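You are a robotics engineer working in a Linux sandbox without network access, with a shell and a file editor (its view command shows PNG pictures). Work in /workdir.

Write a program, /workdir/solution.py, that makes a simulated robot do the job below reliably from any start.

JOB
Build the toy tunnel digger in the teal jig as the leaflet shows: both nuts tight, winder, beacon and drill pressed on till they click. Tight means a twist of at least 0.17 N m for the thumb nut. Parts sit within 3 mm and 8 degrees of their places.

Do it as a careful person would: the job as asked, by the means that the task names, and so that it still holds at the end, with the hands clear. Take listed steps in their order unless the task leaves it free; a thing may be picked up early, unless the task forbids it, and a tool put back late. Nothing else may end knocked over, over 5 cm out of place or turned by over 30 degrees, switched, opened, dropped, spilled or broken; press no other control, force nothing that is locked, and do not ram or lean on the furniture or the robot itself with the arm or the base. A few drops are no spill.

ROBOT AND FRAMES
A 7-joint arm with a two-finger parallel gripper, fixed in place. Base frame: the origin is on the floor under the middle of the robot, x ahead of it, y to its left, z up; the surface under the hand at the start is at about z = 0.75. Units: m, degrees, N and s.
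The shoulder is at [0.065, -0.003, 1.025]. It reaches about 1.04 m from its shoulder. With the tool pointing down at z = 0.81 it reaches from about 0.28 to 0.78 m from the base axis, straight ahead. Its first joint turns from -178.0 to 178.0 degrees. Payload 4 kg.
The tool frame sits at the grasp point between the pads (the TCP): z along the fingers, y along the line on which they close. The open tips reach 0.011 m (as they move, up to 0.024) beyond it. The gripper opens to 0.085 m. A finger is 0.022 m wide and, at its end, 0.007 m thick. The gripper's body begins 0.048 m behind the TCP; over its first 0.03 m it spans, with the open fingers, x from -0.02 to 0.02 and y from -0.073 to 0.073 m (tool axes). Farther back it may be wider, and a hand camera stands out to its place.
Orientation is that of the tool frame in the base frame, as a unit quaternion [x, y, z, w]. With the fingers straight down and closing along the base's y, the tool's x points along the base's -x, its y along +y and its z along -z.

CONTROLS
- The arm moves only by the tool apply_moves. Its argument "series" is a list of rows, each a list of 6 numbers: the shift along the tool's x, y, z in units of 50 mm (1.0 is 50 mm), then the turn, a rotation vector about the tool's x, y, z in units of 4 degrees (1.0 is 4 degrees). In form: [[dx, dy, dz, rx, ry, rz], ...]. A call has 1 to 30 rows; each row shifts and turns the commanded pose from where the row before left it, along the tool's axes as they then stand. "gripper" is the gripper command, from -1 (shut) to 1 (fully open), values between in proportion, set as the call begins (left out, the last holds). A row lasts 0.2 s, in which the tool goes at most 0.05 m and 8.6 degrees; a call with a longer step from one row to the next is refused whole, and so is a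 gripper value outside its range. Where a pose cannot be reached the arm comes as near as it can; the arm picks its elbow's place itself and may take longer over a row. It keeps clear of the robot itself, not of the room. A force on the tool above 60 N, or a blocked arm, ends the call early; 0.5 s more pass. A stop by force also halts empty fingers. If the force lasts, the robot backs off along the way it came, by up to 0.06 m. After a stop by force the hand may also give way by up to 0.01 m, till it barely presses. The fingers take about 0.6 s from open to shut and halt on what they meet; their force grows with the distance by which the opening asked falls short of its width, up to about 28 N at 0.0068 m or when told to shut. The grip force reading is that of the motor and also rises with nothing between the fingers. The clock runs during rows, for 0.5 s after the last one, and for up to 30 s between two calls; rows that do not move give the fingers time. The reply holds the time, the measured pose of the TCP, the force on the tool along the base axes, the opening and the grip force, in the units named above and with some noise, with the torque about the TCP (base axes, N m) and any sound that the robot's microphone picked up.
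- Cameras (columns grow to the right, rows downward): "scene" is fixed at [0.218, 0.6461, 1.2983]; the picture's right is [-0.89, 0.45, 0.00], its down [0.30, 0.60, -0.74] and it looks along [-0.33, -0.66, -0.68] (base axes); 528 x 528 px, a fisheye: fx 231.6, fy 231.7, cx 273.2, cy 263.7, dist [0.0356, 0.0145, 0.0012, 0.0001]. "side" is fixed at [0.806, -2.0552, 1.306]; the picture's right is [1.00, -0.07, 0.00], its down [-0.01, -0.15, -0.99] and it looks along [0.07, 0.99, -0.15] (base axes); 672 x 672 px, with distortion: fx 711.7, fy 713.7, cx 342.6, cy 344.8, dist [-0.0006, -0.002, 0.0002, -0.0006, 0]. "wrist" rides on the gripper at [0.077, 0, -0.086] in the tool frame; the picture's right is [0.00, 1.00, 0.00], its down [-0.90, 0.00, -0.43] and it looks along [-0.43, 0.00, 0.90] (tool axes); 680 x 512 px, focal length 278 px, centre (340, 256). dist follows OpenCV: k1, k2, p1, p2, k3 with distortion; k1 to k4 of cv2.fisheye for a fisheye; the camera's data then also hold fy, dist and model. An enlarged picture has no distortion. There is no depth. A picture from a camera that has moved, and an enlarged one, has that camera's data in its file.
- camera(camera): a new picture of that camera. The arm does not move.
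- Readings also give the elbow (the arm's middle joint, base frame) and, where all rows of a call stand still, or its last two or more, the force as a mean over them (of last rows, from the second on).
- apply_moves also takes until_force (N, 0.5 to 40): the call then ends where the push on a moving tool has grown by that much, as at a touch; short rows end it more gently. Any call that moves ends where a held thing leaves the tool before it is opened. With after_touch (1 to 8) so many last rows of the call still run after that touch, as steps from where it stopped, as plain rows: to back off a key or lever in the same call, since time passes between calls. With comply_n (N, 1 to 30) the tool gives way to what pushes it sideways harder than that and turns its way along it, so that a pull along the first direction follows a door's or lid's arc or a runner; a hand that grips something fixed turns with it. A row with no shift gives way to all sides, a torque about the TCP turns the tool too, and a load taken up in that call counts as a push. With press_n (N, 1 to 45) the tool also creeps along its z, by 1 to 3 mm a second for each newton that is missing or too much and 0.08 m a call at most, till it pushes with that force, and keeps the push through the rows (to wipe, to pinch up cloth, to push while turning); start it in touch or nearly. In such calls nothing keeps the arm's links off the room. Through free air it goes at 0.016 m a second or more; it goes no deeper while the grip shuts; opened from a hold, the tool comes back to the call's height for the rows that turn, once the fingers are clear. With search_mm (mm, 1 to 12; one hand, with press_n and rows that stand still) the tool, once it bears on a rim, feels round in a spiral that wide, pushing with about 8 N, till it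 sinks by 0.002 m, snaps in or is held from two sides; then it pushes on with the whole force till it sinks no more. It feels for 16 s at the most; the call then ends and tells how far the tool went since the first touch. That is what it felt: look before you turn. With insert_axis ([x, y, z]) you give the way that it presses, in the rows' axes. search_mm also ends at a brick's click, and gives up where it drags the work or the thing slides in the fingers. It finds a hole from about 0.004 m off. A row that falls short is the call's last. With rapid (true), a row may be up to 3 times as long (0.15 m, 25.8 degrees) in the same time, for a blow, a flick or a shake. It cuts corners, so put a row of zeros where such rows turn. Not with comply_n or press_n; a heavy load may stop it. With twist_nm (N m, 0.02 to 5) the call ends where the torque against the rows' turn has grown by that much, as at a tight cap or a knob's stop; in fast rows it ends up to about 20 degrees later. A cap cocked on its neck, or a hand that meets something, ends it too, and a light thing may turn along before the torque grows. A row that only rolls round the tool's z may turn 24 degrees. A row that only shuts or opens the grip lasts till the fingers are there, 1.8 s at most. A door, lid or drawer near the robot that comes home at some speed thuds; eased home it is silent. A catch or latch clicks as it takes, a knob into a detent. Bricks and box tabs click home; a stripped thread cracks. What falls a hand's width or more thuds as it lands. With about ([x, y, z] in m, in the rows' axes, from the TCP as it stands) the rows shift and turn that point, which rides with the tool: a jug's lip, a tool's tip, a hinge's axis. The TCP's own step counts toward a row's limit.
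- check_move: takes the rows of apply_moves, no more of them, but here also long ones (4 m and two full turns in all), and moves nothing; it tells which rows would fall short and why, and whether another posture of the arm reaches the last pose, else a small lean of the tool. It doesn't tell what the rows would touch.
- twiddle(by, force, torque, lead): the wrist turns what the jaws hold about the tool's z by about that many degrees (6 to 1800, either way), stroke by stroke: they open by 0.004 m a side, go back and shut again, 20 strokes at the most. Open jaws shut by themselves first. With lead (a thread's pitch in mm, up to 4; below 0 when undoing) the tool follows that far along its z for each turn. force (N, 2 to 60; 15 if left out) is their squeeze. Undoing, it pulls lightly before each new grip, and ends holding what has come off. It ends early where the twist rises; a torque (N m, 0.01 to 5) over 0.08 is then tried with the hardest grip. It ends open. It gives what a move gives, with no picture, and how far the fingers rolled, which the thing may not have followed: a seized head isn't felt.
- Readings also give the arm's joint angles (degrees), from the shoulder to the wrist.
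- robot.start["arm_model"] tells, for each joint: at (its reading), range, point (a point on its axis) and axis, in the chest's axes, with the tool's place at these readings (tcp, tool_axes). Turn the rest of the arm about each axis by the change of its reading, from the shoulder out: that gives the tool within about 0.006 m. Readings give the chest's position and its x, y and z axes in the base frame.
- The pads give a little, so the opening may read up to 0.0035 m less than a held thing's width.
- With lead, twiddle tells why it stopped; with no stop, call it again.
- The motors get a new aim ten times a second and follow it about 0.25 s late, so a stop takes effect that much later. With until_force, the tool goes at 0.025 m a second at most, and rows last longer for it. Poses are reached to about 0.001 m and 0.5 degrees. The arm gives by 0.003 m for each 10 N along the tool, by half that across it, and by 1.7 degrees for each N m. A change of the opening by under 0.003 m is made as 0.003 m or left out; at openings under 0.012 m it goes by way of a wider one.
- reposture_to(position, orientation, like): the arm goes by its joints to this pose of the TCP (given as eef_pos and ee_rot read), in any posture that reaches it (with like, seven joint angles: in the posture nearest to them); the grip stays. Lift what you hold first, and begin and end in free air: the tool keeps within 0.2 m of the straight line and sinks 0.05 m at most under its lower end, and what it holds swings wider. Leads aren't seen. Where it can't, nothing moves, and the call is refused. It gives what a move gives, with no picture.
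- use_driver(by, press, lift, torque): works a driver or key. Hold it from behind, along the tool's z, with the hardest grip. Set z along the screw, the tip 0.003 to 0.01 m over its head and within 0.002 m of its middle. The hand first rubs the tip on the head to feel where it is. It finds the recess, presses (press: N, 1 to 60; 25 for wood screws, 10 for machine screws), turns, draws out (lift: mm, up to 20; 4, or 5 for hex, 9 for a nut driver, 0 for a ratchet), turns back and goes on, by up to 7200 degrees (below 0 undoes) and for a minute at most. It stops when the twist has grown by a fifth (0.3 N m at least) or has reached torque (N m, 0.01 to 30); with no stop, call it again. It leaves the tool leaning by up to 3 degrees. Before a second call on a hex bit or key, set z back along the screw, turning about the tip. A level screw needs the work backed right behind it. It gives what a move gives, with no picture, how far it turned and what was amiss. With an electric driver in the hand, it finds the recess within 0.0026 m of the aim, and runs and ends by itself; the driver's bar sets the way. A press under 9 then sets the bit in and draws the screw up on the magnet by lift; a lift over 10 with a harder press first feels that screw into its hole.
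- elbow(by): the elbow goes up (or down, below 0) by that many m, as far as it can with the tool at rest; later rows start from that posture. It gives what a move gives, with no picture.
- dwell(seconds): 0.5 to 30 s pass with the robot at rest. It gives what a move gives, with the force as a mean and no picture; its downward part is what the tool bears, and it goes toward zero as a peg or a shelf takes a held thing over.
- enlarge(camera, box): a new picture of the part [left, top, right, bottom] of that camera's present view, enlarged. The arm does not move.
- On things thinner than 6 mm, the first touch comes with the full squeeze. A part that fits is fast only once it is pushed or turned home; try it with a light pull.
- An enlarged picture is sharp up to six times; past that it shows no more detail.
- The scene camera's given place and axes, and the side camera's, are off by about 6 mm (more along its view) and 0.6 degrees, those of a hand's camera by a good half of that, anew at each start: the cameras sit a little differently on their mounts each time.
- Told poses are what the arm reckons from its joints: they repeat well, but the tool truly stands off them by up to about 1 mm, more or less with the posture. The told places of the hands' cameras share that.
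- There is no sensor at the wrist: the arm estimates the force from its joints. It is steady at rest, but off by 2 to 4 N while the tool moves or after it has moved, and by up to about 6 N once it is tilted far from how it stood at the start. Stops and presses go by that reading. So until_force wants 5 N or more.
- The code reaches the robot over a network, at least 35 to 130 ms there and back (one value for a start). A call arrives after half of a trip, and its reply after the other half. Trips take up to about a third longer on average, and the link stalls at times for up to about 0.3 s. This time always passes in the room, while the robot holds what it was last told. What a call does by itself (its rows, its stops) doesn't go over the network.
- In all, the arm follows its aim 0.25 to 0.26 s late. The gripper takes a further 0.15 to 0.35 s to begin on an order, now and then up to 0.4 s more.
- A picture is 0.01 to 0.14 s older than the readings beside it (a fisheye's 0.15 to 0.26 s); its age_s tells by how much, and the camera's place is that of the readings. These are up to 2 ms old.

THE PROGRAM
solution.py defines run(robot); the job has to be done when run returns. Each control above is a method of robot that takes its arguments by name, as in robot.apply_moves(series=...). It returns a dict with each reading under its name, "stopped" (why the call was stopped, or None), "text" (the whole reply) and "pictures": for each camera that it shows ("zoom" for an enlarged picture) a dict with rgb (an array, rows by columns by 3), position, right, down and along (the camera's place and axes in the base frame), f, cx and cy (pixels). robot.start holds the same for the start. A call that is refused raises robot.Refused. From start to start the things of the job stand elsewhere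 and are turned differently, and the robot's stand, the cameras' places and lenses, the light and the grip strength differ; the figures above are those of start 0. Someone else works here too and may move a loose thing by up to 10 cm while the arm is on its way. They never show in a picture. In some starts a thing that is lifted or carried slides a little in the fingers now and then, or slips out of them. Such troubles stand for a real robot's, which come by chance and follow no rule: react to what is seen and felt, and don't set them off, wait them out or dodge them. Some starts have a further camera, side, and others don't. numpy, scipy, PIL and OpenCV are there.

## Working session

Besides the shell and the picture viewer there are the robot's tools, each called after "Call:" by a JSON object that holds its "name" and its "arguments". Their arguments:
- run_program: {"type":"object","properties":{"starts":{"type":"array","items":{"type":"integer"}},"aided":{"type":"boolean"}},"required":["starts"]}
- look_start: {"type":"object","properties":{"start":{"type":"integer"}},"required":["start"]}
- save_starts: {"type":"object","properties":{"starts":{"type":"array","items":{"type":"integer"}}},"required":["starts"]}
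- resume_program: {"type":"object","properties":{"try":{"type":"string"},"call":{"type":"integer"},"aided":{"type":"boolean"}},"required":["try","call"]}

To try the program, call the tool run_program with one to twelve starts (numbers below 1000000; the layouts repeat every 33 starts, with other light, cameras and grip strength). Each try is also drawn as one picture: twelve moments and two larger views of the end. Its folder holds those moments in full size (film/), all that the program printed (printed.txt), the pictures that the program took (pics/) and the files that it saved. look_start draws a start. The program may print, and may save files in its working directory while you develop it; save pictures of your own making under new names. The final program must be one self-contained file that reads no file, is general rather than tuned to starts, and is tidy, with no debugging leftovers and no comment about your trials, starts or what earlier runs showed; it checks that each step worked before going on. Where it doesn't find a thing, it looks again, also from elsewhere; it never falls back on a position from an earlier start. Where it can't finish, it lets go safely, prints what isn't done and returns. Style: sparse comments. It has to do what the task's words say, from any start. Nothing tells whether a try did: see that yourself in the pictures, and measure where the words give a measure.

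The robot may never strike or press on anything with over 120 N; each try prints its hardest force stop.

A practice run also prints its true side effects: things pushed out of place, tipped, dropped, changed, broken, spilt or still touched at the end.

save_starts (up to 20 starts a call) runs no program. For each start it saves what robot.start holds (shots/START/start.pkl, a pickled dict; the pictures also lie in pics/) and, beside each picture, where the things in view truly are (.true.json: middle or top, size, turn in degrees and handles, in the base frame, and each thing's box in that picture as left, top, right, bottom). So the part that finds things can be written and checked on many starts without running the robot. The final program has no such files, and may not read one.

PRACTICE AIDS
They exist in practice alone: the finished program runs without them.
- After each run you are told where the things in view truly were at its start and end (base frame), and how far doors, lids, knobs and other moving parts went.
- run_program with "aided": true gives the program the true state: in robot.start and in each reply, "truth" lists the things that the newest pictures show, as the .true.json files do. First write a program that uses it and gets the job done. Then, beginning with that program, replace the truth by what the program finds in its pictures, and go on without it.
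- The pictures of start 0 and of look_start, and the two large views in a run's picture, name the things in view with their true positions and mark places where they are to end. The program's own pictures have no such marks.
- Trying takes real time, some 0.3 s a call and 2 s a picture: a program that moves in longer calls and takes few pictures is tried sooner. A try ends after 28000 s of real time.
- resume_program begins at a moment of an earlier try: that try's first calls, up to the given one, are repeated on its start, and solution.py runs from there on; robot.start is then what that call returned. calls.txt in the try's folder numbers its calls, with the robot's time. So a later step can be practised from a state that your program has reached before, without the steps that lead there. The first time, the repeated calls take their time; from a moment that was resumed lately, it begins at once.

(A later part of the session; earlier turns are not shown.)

Call:
{"name": "run_program", "arguments": {"starts": [8], "aided": true}}

```text
start 8: the program ran to its end; ended at 62 s after 51 calls; force stops 0; side effects: none; picture: runs/007_start8/film.png
truly, at the start (base frame, m): black chassis middle [0.239, 0.674, 0.784], turned -43.0 degrees; wheel axle middle [0.124, 0.643, 0.777], turned -39.0 degrees; wheel axle middle [0.194, 0.584, 0.777], turned -45.0 degrees; white motor middle [0.161, 0.48, 0.782], turned 88.0 degrees; red gear middle [0.051, 0.568, 0.761], turned -156.0 degrees; blue gear middle [0.259, 0.504, 0.761], turned -25.0 degrees; green shaft middle [0.267, 0.404, 0.772], turned 48.0 degrees; yellow shell middle [0.758, 0.341, 0.77], turned -102.0 degrees; exhaust pipe middle [0.345, 0.393, 0.773], turned -47.0 degrees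; exhaust pipe middle [0.387, 0.342, 0.773], turned -2.0 degrees; red seat middle [0.546, 0.409, 0.765], turned -55.0 degrees; orange cab middle [0.502, 0.164, 0.774], turned 145.0 degrees; thumb nut middle [0.383, 0.261, 0.757], turned 51.0 degrees; thumb nut middle [0.305, 0.335, 0.757], turned -24.0 degrees; blue beacon middle [0.427, 0.323, 0.76], turned -64.0 degrees; silver winder middle [0.644, 0.157, 0.766], turned -169.0 degrees
truly, at the end (base frame, m): black chassis middle [0.239, 0.674, 0.784], turned -43.0 degrees; wheel axle middle [0.124, 0.643, 0.777], turned -39.0 degrees; wheel axle middle [0.194, 0.584, 0.777], turned -45.0 degrees; white motor middle [0.161, 0.48, 0.782], turned 88.0 degrees; red gear middle [0.051, 0.568, 0.761], turned -156.0 degrees; blue gear middle [0.259, 0.504, 0.761], turned -25.0 degrees; green shaft middle [0.267, 0.404, 0.772], turned 48.0 degrees; yellow shell middle [0.758, 0.341, 0.77], turned -102.0 degrees; exhaust pipe middle [0.345, 0.393, 0.773], turned -47.0 degrees; exhaust pipe middle [0.387, 0.342, 0.773], turned -2.0 degrees; red seat middle [0.546, 0.409, 0.765], turned -55.0 degrees; orange cab middle [0.502, 0.164, 0.774], turned 145.0 degrees; thumb nut middle [0.383, 0.261, 0.757], turned 51.0 degrees; thumb nut middle [0.305, 0.335, 0.757], turned -24.0 degrees; blue beacon middle [0.427, 0.323, 0.76], turned -64.0 degrees; silver winder middle [0.644, 0.157, 0.766], turned -169.0 degrees
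 0.15] 46.1 None 0.0
near [ -0.1   0.6 -80.6] [ 0.01 -0.16 -0.23] F [-1.1, -0.5, 1.1] [0.14, -0.19, -0.01] 47.0 None 0.0
touch [ -0.3   0.5 -86. ] [ 0.01 -0.16 -0.23] F [-0.6, -2.0, 1.0] [0.25, -0.04, 0.05] 48.3 stopped in row 3: the force on the tool changed by as much as was asked; the commanded pose now lies on the row's line, as far along as the tool got 0.0
clock: 48.3
eef_pos: [0.5997, 0.0805, 0.774]
ee_rot: [0.641, 0.767, -0.001, 0.001]
wrist_force: [-0.6, -2.0, 1.0]
torque: [0.25, -0.04, 0.05]
gripper_width: 0.0
grasp_force: 29.5
joint angles: [4.4, 49.5, -7.0, 84.3, 7.5, 46.7, 86.1]
elbow: [0.3791, 0.0188, 1.2991]
joints allow a turn about the tool's z of: [310.0, -120.0]
chest position: [-0.0, 0.0002, 1.0248]
chest axes: [[1.0, 0.0, 0.0], [0.0, 1.0, 0.0], [0.0, 0.0, 1.0]]
stopped in row 3: the force on the tool changed by as much as was asked; the commanded pose now lies on the row's line, as far along as the tool got
zero [ -0.2   0.5 -86. ] [ 0.01 -0.16 -0.23] F [-0.3, -1.9, 0.2] [0.24, -0.05, 0.06] 49.3 None 0.0
zero [ -0.2   0.5 -86. ] [ 0.01 -0.16 -0.23] F [-0.2, -1.9, 0.2] [0.22, -0.05, 0.05] 50.3 None 0.0
push [ -0.2   0.5 -86. ] [ 0.01 -0.16 -0.23] F [-0.7, -2.0, 2.6] [0.25, -0.04, 0.06] 51.4 None 0.0
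push [ -0.2   0.5 -86. ] [-0.07 -0.09 -0.23] F [-1.2, -2.1, 4.4] [0.25, -0.02, 0.05] 52.6 None 0.0
push [ -0.2   0.5 -86. ] [-0.07 -0.09 -0.23] F [-1.9, -2.3, 6.1] [0.25, 0.01, 0.06] 53.8 None 0.0
back [ -0.2   0.5 -86. ] [ 0.01 -0.16 -0.23] F [-0.7, -2.0, 2.8] [0.26, -0.02, 0.07] 55.0 None 0.0
back [ -0.3   0.5 -85.4] [ 0.01 -0.16 -0.23] F [-0.1, -1.5, 0.1] [0.2, -0.02, 0.07] 56.1 None 0.0
back [  0.    0.5 -82.9] [-0.07 -0.09 -0.23] F [-0.1, -1.5, 0.3] [0.22, -0.06, 0.05] 57.3 None 0.0
press [  0.2   0.5 -86.3] [-0.16 -0.01 -0.3 ] F [-5.3, -1.1, 15.3] [0.15, -0.05, 0.11] 59.9 None 0.0
clock: 59.9
eef_pos: [0.6002, 0.0805, 0.7737]
ee_rot: [0.641, 0.768, 0.001, 0.001]
wrist_force: [-5.3, -1.1, 15.3]
mean force: [-4.81, -1.15, 13.93]
torque: [0.15, -0.05, 0.11]
gripper_width: 0.0
grasp_force: 28.9
joint angles: [4.2, 49.5, -7.2, 84.3, 7.6, 46.5, 86.1]
elbow: [0.3791, 0.0179, 1.298]
joints allow a turn about the tool's z of: [310.0, -120.0]
chest position: [-0.0004, 0.0002, 1.0248]
chest axes: [[1.0, 0.0, 0.0004], [0.0, 1.0, 0.0], [-0.0004, 0.0, 1.0]]
zero [  0.2   0.5 -86.3] [-0.16 -0.01 -0.3 ] F [-5.1, -1.0, 15.2] [0.13, 0.0, 0.11] 60.8 None 0.0
up [ -0.6   0.5 -13.7] [-0.15 -0.18 -0.23] F [-2.3, 0.1, 0.7] [-0.09, -0.41, 0.15] 62.0 None 0.0
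```

```bash
cd /workdir && ls -la . dev && cat dev/s1_geo.py
```

```text
.:
total 40
drwxr-xr-x  7 agent agent 4096 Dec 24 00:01 .
drwxr-xr-x 22 root  root  4096 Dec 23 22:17 ..
drwxr-xr-x  2 agent agent 4096 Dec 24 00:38 dev
drwxr-xr-x  2 agent agent 4096 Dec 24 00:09 pics
drwxr-xr-x  7 agent agent 4096 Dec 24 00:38 runs
drwxr-xr-x 38 agent agent 4096 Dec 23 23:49 shots
-rw-r--r--  1 agent agent 6717 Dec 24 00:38 solution.py
drwxr-xr-x  3 agent agent 4096 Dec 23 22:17 start0

dev:
total 88
drwxr-xr-x 2 agent agent 4096 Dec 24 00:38 .
drwxr-xr-x 7 agent agent 4096 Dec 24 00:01 ..
-rw-r--r-- 1 agent agent   82 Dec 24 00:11 devview.py
-rw-r--r-- 1 agent agent 3670 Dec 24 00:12 dv.py
-rw-r--r-- 1 agent agent  405 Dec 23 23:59 e1.py
-rw-r--r-- 1 agent agent 2226 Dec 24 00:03 e2.py
-rw-r--r-- 1 agent agent 1704 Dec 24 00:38 e3.py
-rw-r--r-- 1 agent agent 2730 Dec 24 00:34 m_big.py
-rw-r--r-- 1 agent agent 1099 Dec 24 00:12 m_jig.py
-rw-r--r-- 1 agent agent 3415 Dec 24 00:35 m_small.py
-rw-r--r-- 1 agent agent  466 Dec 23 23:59 mont.py
-rw-r--r-- 1 agent agent  278 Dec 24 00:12 mount6.pkl
-rw-r--r-- 1 agent agent  278 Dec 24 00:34 mount6b.pkl
-rw-r--r-- 1 agent agent 1681 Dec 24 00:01 ortho.py
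-rw-r--r-- 1 agent agent 7075 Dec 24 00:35 s1_geo.py
-rw-r--r-- 1 agent agent  936 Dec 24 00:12 s2_models.py
-rw-r--r-- 1 agent agent 5798 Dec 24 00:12 s3_vision.py
-rw-r--r-- 1 agent agent  245 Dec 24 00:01 truth.py
-rw-r--r-- 1 agent agent 5013 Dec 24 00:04 xlib.py
"""Builds the toy tunnel digger in the teal jig.

Every part is a set of convex solids. These are fitted to the edges in wrist camera pictures to find a part on the bench,
in the fingers or on the toy, and they also serve to plan grasps that touch nothing else.
Jig frame: x along the jig toward the drill, y away from the robot, z up from the bench.
"""
import itertools

import cv2
import numpy as np
from scipy.spatial import ConvexHull, cKDTree
from scipy.spatial.transform import Rotation

MM = 0.001
EX, EY, EZ = np.eye(3)


# ---------------------------------------------------------------- geometry

def unit(v):
    return v / np.maximum(np.linalg.norm(v, axis=-1, keepdims=True), 1e-12)


def wrap(deg, period=360.0):
    return (deg + period / 2) % period - period / 2


def rot(axis, deg):
    return Rotation.from_rotvec(np.asarray(axis, float) * deg, degrees=True).as_matrix()


def rotvec(R):
    return Rotation.from_matrix(R).as_rotvec(degrees=True)


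def pose(p=(0, 0, 0), R=None):
    T = np.eye(4)
    T[:3, 3] = p
    if R is not None:
        T[:3, :3] = R
    return T


def flat(x, y, z, yaw=0.0):
    return pose((x, y, z), rot(EZ, yaw))


def inv(T):
    return pose(-T[:3, :3].T @ T[:3, 3], T[:3, :3].T)


def apply(T, pts):
    return np.asarray(pts) @ T[:3, :3].T + T[:3, 3]


def shifted(T, d):
    return pose(T[:3, 3] + d, T[:3, :3])


def yaw_of(T):
    return np.degrees(np.arctan2(T[1, 0], T[0, 0]))


def angle(a, b):
    return np.degrees(np.arccos(np.clip(unit(a) @ unit(b), -1, 1)))


def gap(A, B):
    return np.linalg.norm(A[:3, 3] - B[:3, 3]), np.linalg.norm(rotvec(A[:3, :3].T @ B[:3, :3]))


def turn_onto(a, b):
    return rot(unit(np.cross(a, b)), angle(a, b))


# ---------------------------------------------------------------- shapes (given in mm)

def box(x, y, z, bevel=0.0):
    corners = np.array(list(itertools.product(x, y, z)), float)
    if not bevel:
        return corners
    inward = np.sign(corners.mean(0) - corners) * bevel
    return np.vstack([corners + inward * (1 - e) for e in np.eye(3)])


def along(axis, pts):
    return np.roll(pts, (axis + 1) % 3, axis=1)


def lathe(profile, at=(0, 0), axis=2, n=24):
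    a = np.arange(n) * 2 * np.pi / n
    return along(axis, np.vstack([np.c_[at[0] + r * np.cos(a), at[1] + r * np.sin(a), np.full(n, h)] for r, h in profile]))


def rod(r, span, at=(0, 0), axis=2, tip=0.0, n=24):
    top = [(r, span[1] - tip), (r - tip, span[1])] if tip else [(r, span[1])]
    return lathe([(r, span[0])] + top, at, axis, n)


def prism(outline, span, axis):
    return along(axis, np.array([(a, b, h) for h in span for a, b in outline], float))


def mirrored(pts, *axes):
    out = [pts]
    for k in axes:
        out += [p * (1 - 2 * np.eye(3)[k]) for p in out]
    return out


def ring(r, h, at=(0, 0), axis=2, side=1, n=24):
    return lathe([(r, h)], at, axis, n), side * np.eye(3)[axis]


class Solid:
    def __init__(self, colour, pts):
        self.colour, self.pts = colour, pts * MM
        hull = ConvexHull(pts)
        eq = hull.equations
        face = np.argmax(np.abs(eq[:, None] - eq[None]).max(2) < 1e-5, axis=1)
        self.planes = eq[np.unique(face)] * [1, 1, 1, MM]
        self.triangles = self.pts[hull.simplices]
        self.edges = [(*np.delete(tri, k), eq[i, :3], eq[j, :3])
                      for i, tri in enumerate(hull.simplices) for k, j in enumerate(hull.neighbors[i]) if face[i] < face[j]]


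class Shape:
    """Convex solids, with points spread along their edges, along marks drawn on them and over their skin."""

    def __init__(self, solids, marks=(), pitch=1.2, skin=2.5):
        self.solids = [Solid(c, p) for c, p in solids]
        self.corners = np.vstack([s.pts for s in self.solids])
        self.lo, self.hi = self.corners.min(0), self.corners.max(0)
        self.middle, self.radius = (self.lo + self.hi) / 2, np.linalg.norm(self.hi - self.lo) / 2
        self.planes = np.vstack([s.planes for s in self.solids])
        self.first = np.cumsum([0] + [len(s.planes) for s in self.solids[:-1]])
        rows, base = [], 0
        for s in self.solids:
            rows += [(base + i, base + j, n1, n2, n1 @ n2 < 0.55) for i, j, n1, n2 in s.edges]
            base += len(s.pts)
        for pts, normal in marks:
            rows += [(base + i, base + (i + 1) % len(pts), normal, normal, True) for i in range(len(pts))]
            base += len(pts)
        nodes = np.vstack([self.corners] + [pts * MM for pts, _ in marks])
        i, j, n1, n2, sharp = map(np.array, zip(*rows))
        length = np.linalg.norm(nodes[j] - nodes[i], axis=1)
        count = np.maximum(1, np.round(length / (pitch * MM))).astype(int)
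        k = np.repeat(np.arange(len(i)), count)
        t = np.concatenate([(np.arange(c) + 0.5) / c for c in count])[:, None]
        self.ends = i[k], j[k], t
        edge = nodes[i[k]] * (1 - t) + nodes[j[k]] * t
        keep = np.all([self.depth(edge + (0.15 * a - 0.05 * b) * MM) > 0 for a, b in ((n1[k], n2[k]), (n2[k], n1[k]))], 0)
        self.ends = [e[keep] for e in self.ends]
        k = k[keep]
        self.edge, self.tangent = edge[keep], unit(nodes[j[k]] - nodes[i[k]])
        self.n1, self.n2, self.sharp = n1[k], n2[k], sharp[k]
        self.spread_skin(skin * MM)

    def spread_skin(self, step):
        rng = np.random.default_rng(0)
        pts, colours = [], []
        for s in self.solids:
            tri = s.triangles
            area = np.linalg.norm(np.cross(tri[:, 1] - tri[:, 0], tri[:, 2] - tri[:, 0]), axis=1) / 2
            n = int(area.sum() / step ** 2) + 4
            pts.append(np.einsum('nk,nkd->nd', rng.dirichlet([1, 1, 1], n), tri[rng.choice(len(tri), n, p=area / area.sum())]))
            colours += [s.colour] * n
        pts = np.vstack(pts)
        keep = self.depth(pts) > -0.1 * MM
        self.skin, self.skin_colour = pts[keep], np.array(colours)[keep]

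    def depth(self, pts):
        """Distance of points from the shape, never too large; below zero inside."""
        return np.maximum.reduceat(pts @ self.planes[:, :3].T + self.planes[:, 3], self.first, axis=1).min(1)

    def hides(self, pts, eye, grow=-0.15 * MM):
        out = np.zeros(len(pts), bool)
        ray = unit(eye - pts)
        near = np.linalg.norm(np.cross(self.middle - pts, ray), axis=1) < self.radius + abs(grow)
        if near.any():
            height = pts[near] @ self.planes[:, :3].T + self.planes[:, 3] - grow
            slope = (eye - pts[near]) @ self.planes[:, :3].T
            slope[np.abs(slope) < 1e-12] = 1e-12
            t = -height / slope
            enter = np.maximum.reduceat(np.where(slope < 0, t, 0), self.first, axis=1)
            leave = np.minimum.reduceat(np.where(slope > 0, t, 1), self.first, axis=1)
            out[near] = (np.maximum(enter, 0) < np.minimum(leave, 1)).any(1)
        return out

    def visible_edges(self, eye):
        ray = eye - self.edge
        a, b = (ray * self.n1).sum(1) > 0, (ray * self.n2).sum(1) > 0
        k = np.flatnonzero((a != b) | (a & b & self.sharp))
        return k[~self.hides(self.edge[k], eye)]
```

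```bash
cd /workdir && cat dev/s2_models.py dev/s3_vision.py dev/dv.py
```

```text
def finger_reach(width):
    return (np.sqrt(57.15 ** 2 - (width / MM / 2 - 5.5) ** 2) - 32.6) * MM


def make_hand(width):
    y, z = width / MM / 2, finger_reach(width) / MM
    finger = [prism([(y, z), (y + 7, z), (y + 10, z - 12), (y + 15, z - 38), (y, z - 38)], (-11, 11), 0),
              prism([(y + 5, z - 36), (y + 20, z - 36), (y + 33, z - 52), (y + 33, z - 64), (50, -100), (20, -100)], (-14, 14), 0),
              prism([(y + 4, z - 42), (y + 10, z - 38), (y + 19, z - 44), (20, -86), (6, -86)], (-19.5, 19.5), 0)]
    body = [box((-20, 20), (-37, 37), (-80, -48)), rod(45, (-330, -72), n=12), box((30, 100), (-28, 28), (-135, -92))]
    return Shape([('black', p) for part in finger for p in mirrored(part, 1)] + [('black', p) for p in body], pitch=3, skin=4)


HANDS = {}


def hand_shape(width):
    key = int(round(width / MM))
    if key not in HANDS:
        HANDS[key] = make_hand(key * MM)
    return HANDS[key]


# ---------------------------------------------------------------- pictures

TOLD_MOUNT = pose((0.0769, 0, -0.0865), np.array([[0, -0.90277, -0.43013], [1, 0, 0], [0, -0.43013, 0.90277]]))


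def nudge(T, d, about):
    """T shifted by d[:3] and turned by d[3:] (radians) about a point."""
    R = Rotation.from_rotvec(d[3:]).as_matrix()
    return pose(about + R @ (T[:3, 3] - about) + d[:3], R @ T[:3, :3])


class View:
    """A wrist camera picture with the tool's pose; the lens sits at eye.mount in the tool frame."""

    def __init__(self, picture, eye, width):
        axes = np.array([picture['right'], picture['down'], picture['along']], float).T
        self.tool = pose(picture['position'], Rotation.from_matrix(axes).as_matrix()) @ inv(TOLD_MOUNT)
        self.eye, self.width = eye, width
        self.f, self.centre = picture['f'], np.array([picture['cx'], picture['cy']]) - 0.5
        self.rgb = np.asarray(picture['rgb'], np.float32)
        self.size = np.array(self.rgb.shape[1::-1])
        self.cache = {}

    @property
    def cam(self):
        return self.tool @ self.eye.mount

    def project(self, pts):
        q = apply(inv(self.cam), pts)
        return self.centre + self.f * q[..., :2] / np.maximum(q[..., 2:], 1e-3)

    def inside(self, px, border=3):
        return ((px >= border) & (px <= self.size - 1 - border)).all(-1)

    def scale(self, point):
        """Pixels per metre at a point."""
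        return self.f / max(apply(inv(self.cam), point)[2], 0.03)

    def on_level(self, px, z):
        ray = np.concatenate([(px - self.centre) / self.f, np.ones_like(px[..., :1])], -1) @ self.cam[:3, :3].T
        return self.cam[:3, 3] + ray * (z - self.cam[2, 3]) / np.minimum(ray[..., 2:], -1e-3)

    def smooth(self, sigma):
        if sigma not in self.cache:
            self.cache[sigma] = cv2.GaussianBlur(self.rgb, (0, 0), sigma)
        return self.cache[sigma]

    def grain(self):
        if 'grain' not in self.cache:
            self.cache['grain'] = np.median(np.abs(self.rgb - self.smooth(1.0))[::3, ::3]) + 0.25
        return self.cache['grain']

    def directions(self, blur):
        """Edge directions as complex numbers of twice their angle, of length near 1 on any clear edge."""
        blur = 2.0 ** (np.round(2 * np.log2(max(blur, 0.5))) / 2)
        if ('dir', blur) not in self.cache:
            sigma = max(0.8, blur / 2)
            img = self.smooth(sigma)
            gx, gy = cv2.Sobel(img, -1, 1, 0, scale=0.125), cv2.Sobel(img, -1, 0, 1, scale=0.125)
            xx, yy, xy = [cv2.transform(g, np.ones((1, 3))) for g in (gx * gx, gy * gy, gx * gy)]
            floor = (1.5 * self.grain() / sigma ** 1.5 + (0.3 + 0.012 * cv2.transform(img, np.ones((1, 3)) / 3)) / sigma) ** 2
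            field = cv2.GaussianBlur(np.dstack([xx - yy, 2 * xy]) / (xx + yy + floor)[..., None], (0, 0), blur)
            self.cache['dir', blur] = field[..., 0] + 1j * field[..., 1]
        return self.cache['dir', blur]

    def hidden(self, pts, others=()):
        out = np.zeros(len(pts), bool)
        for shape, T in [(hand_shape(self.width), self.tool), *others]:
            back = inv(T)
            out |= shape.hides(apply(back, pts), apply(back, self.cam[:3, 3]), 0.4 * MM)
        return out

    def edges(self, shape, T, others=(), most=500):
        """Points on the shape's edges that should show, with their places and normals in the picture."""
        k = shape.visible_edges(apply(inv(T), self.cam[:3, 3]))
        k = k[self.inside(self.project(apply(T, shape.edge[k])))]
        k = k[~self.hidden(apply(T, shape.edge[k]), others)]
        k = k[np.linspace(0, len(k) - 1, min(most, len(k))).astype(int)]
        pts = apply(T, shape.edge[k])
        px = self.project(pts)
        run = unit(self.project(pts + 1e-4 * shape.tangent[k] @ T[:3, :3].T) - px)
        return k, pts, px, np.c_[-run[:, 1], run[:, 0]]

    def offsets(self, px, normal, reach):
        """How far along each normal the clearest nearby edge lies, in pixels, and how clear it is (0 to 1)."""
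        step = max(1.0, reach / 8)
        s = np.arange(-int(reach / step) - 2, int(reach / step) + 3) * step
        img = self.smooth(0.7 * 2.0 ** np.round(np.log2(step)))
        run = np.c_[normal[:, 1], -normal[:, 0]]
        lines = [(px + run * t * step)[:, None] + normal[:, None] * s[:, None] for t in (-2, -1, 0, 1, 2)]
        strip = np.mean([cv2.remap(img, l.astype(np.float32), None, cv2.INTER_LINEAR, borderMode=cv2.BORDER_REPLICATE)
                         for l in lines], 0)
        rise = np.linalg.norm(strip[:, 2:] - strip[:, :-2], axis=2) / 2
        floor = 1.5 * self.grain() / step + 0.5 + 0.015 * strip[:, 2:-2].mean(2)
        mid = rise[:, 1:-1]
        clear = mid ** 2 / (mid ** 2 + floor ** 2) * (mid >= rise[:, 2:]) * (mid >= rise[:, :-2])
        i = np.argmax(clear * mid ** 0.3 * np.exp(-(s[2:-2] / reach) ** 2), axis=1)
        rows = np.arange(len(px))
        a, b, c = rise[rows, i], rise[rows, i + 1], rise[rows, i + 2]
        return s[i + 2] + step * np.clip((a - c) / (2 * np.minimum(a - 2 * b + c, -1e-6)), -0.5, 0.5), clear[rows, i]

    def measure(self, shape, T, reach, others=()):
        """Edge points, the direction in which each is measured, its miss in metres and its weight."""
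        k, pts, px, normal = self.edges(shape, T, others)
        if len(k) < 3:
            return k[:0], pts[:0], pts[:0], np.zeros(0), np.zeros(0)
        scale = self.scale(pts.mean(0))
        reach = max(reach * scale, 2.0)
        miss, clear = self.offsets(px, normal, reach)
        q = apply(inv(self.cam), pts)
        way = np.c_[normal, -(normal * q[:, :2]).sum(1) / q[:, 2]] @ self.cam[:3, :3].T
        return k, pts, way, miss * q[:, 2] / self.f, clear * np.clip(1 - (miss / reach) ** 2, 0, 1) ** 2
import pickle,glob,os,sys
for _f in ('s1_geo','s2_models','s3_vision'): exec(open(f'/workdir/dev/{_f}.py').read())
class Eye: 
    def __init__(s,m=None): s.mount=TOLD_MOUNT.copy() if m is None else m
def draw(view,items,gamma=0.7,res=None):
    im=(255*(view.rgb/255)**gamma).astype('u1').copy()
    for i,(shape,T) in enumerate(items):
        k,pts,px,n=view.edges(shape,T,[o for j,o in enumerate(items) if j!=i],most=5000)
        for p,q in zip(px,n):
            t=np.array([q[1],-q[0]])*1.5
            cv2.line(im,tuple(np.round((p-t)*16).astype(int)),tuple(np.round((p+t)*16).astype(int)),(255,0,255),1,cv2.LINE_AA,4)
    return im
def sheet(ims,cols,path='/workdir/pics/m.png',flip=True,scale=1):
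    ims=[i[::-1,::-1] if flip else i for i in ims]
    while len(ims)%cols: ims.append(ims[0]*0)
    W=np.vstack([np.hstack(ims[i:i+cols]) for i in range(0,len(ims),cols)])
    if scale!=1: W=cv2.resize(W,None,fx=scale,fy=scale,interpolation=cv2.INTER_AREA)
    cv2.imwrite(path,W[...,::-1])
def nodes(spec): return np.vstack([p for c,p in spec[0]]+[p for p,n in spec[1]])*MM
def bundle(make,par,T,views,groups,eye,free_mount=False,dof=(0,1,2,5),reaches=(4,3,2,1.5,1,.7,.5,.4,.4),fixed=(),sig=(0.5e-3,0.1),others=(),psig=2.0,zsig=1.0):
    """dev: fit dimensions, pose, mount and a small error for every group of views"""
    par=dict(par); names=[k for k in par if k not in fixed]; G=sorted(set(groups)); acc=np.zeros((len(G),6)); p0=dict(par); z0=T[2,3]
    for reach in reaches:
        spec=make(**par); shape=Shape(*spec); N0=nodes(spec); D=[]
        for k in names:
            dn=(nodes(make(**{**par,k:par[k]+0.01}))-N0)/0.01; i,j,t=shape.ends; D.append((dn[i]*(1-t)+dn[j]*t)@T[:3,:3].T)
        n=12+len(names)+6*len(G); H=np.zeros((n,n)); b=np.zeros(n); rs=[]
        for v,g in zip(views,groups):
            k,pts,way,miss,w=v.measure(shape,T,reach*MM,others)
            if not len(k): continue
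            J=np.zeros((len(k),n)); J[:,:3]=way; J[:,3:6]=np.cross(pts-T[:3,3],way)
            Rt=v.tool[:3,:3]; c=v.cam[:3,3]
            J[:,6:9]=-way@Rt; J[:,9:12]=-np.cross(pts-c,way)@Rt
            for a,d in enumerate(D): J[:,12+a]=(d[k]*way).sum(1)
            o=12+len(names)+6*G.index(g); J[:,o:o+3]=-way; J[:,o+3:o+6]=-np.cross(pts-c,way)
            w=w/(0.3e-3)**2*(0.3 if v.f<300 else 1); H+=J.T@(J*w[:,None]); b+=J.T@(w*miss); rs.append(miss[w>0.3*w.max()])
        pr=np.zeros(n); pr[:6]=1e14; pr[list(dof)]=1; pr[6:12]=1 if free_mount else 1e14; pr[12:12+len(names)]=1/psig**2
        b[12:12+len(names)]-=np.array([par[k]-p0[k] for k in names])/psig**2
        if 2 in dof: pr[2]=1/(zsig*MM)**2; b[2]-=pr[2]*(T[2,3]-z0)
        pv=np.tile([1/sig[0]**2]*3+[1/np.radians(sig[1])**2]*3,len(G)); pr[12+len(names):]=pv; b[12+len(names):]-=pv*acc.ravel()
        d=np.linalg.solve(H+np.diag(pr),b); T=nudge(T,d[:6],T[:3,3]); eye.mount=nudge(eye.mount,d[6:12],eye.mount[:3,3])
        for a,k in enumerate(names): par[k]+=d[12+a]
        dv=d[12+len(names):].reshape(-1,6); acc+=dv
        for v,g in zip(views,groups): v.tool=nudge(v.tool,dv[G.index(g)],v.cam[:3,3])
    sd=np.sqrt(np.diag(np.linalg.inv(H+np.diag(pr))))
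    print('rms mm',np.sqrt(np.mean(np.concatenate(rs)**2)).round(6)*1000,'pose',T[:3,3].round(4),round(yaw_of(T),2))
    print(', '.join(f'{k}={par[k]:.2f}({sd[12+a]:.2f})' for a,k in enumerate(names)))
    print('view err mm',[list((a[:3]*1000).round(1).tolist()) for a in acc])
    return par,T,shape
def views6(pat,eye,run='006_start8'):
    fs=sorted(glob.glob(f'/workdir/runs/{run}/{pat}.pkl'))
    return [View(pickle.load(open(f,'rb')),eye,0.085) for f in fs],[os.path.basename(f)[:-4].rstrip('abcf') for f in fs]
```

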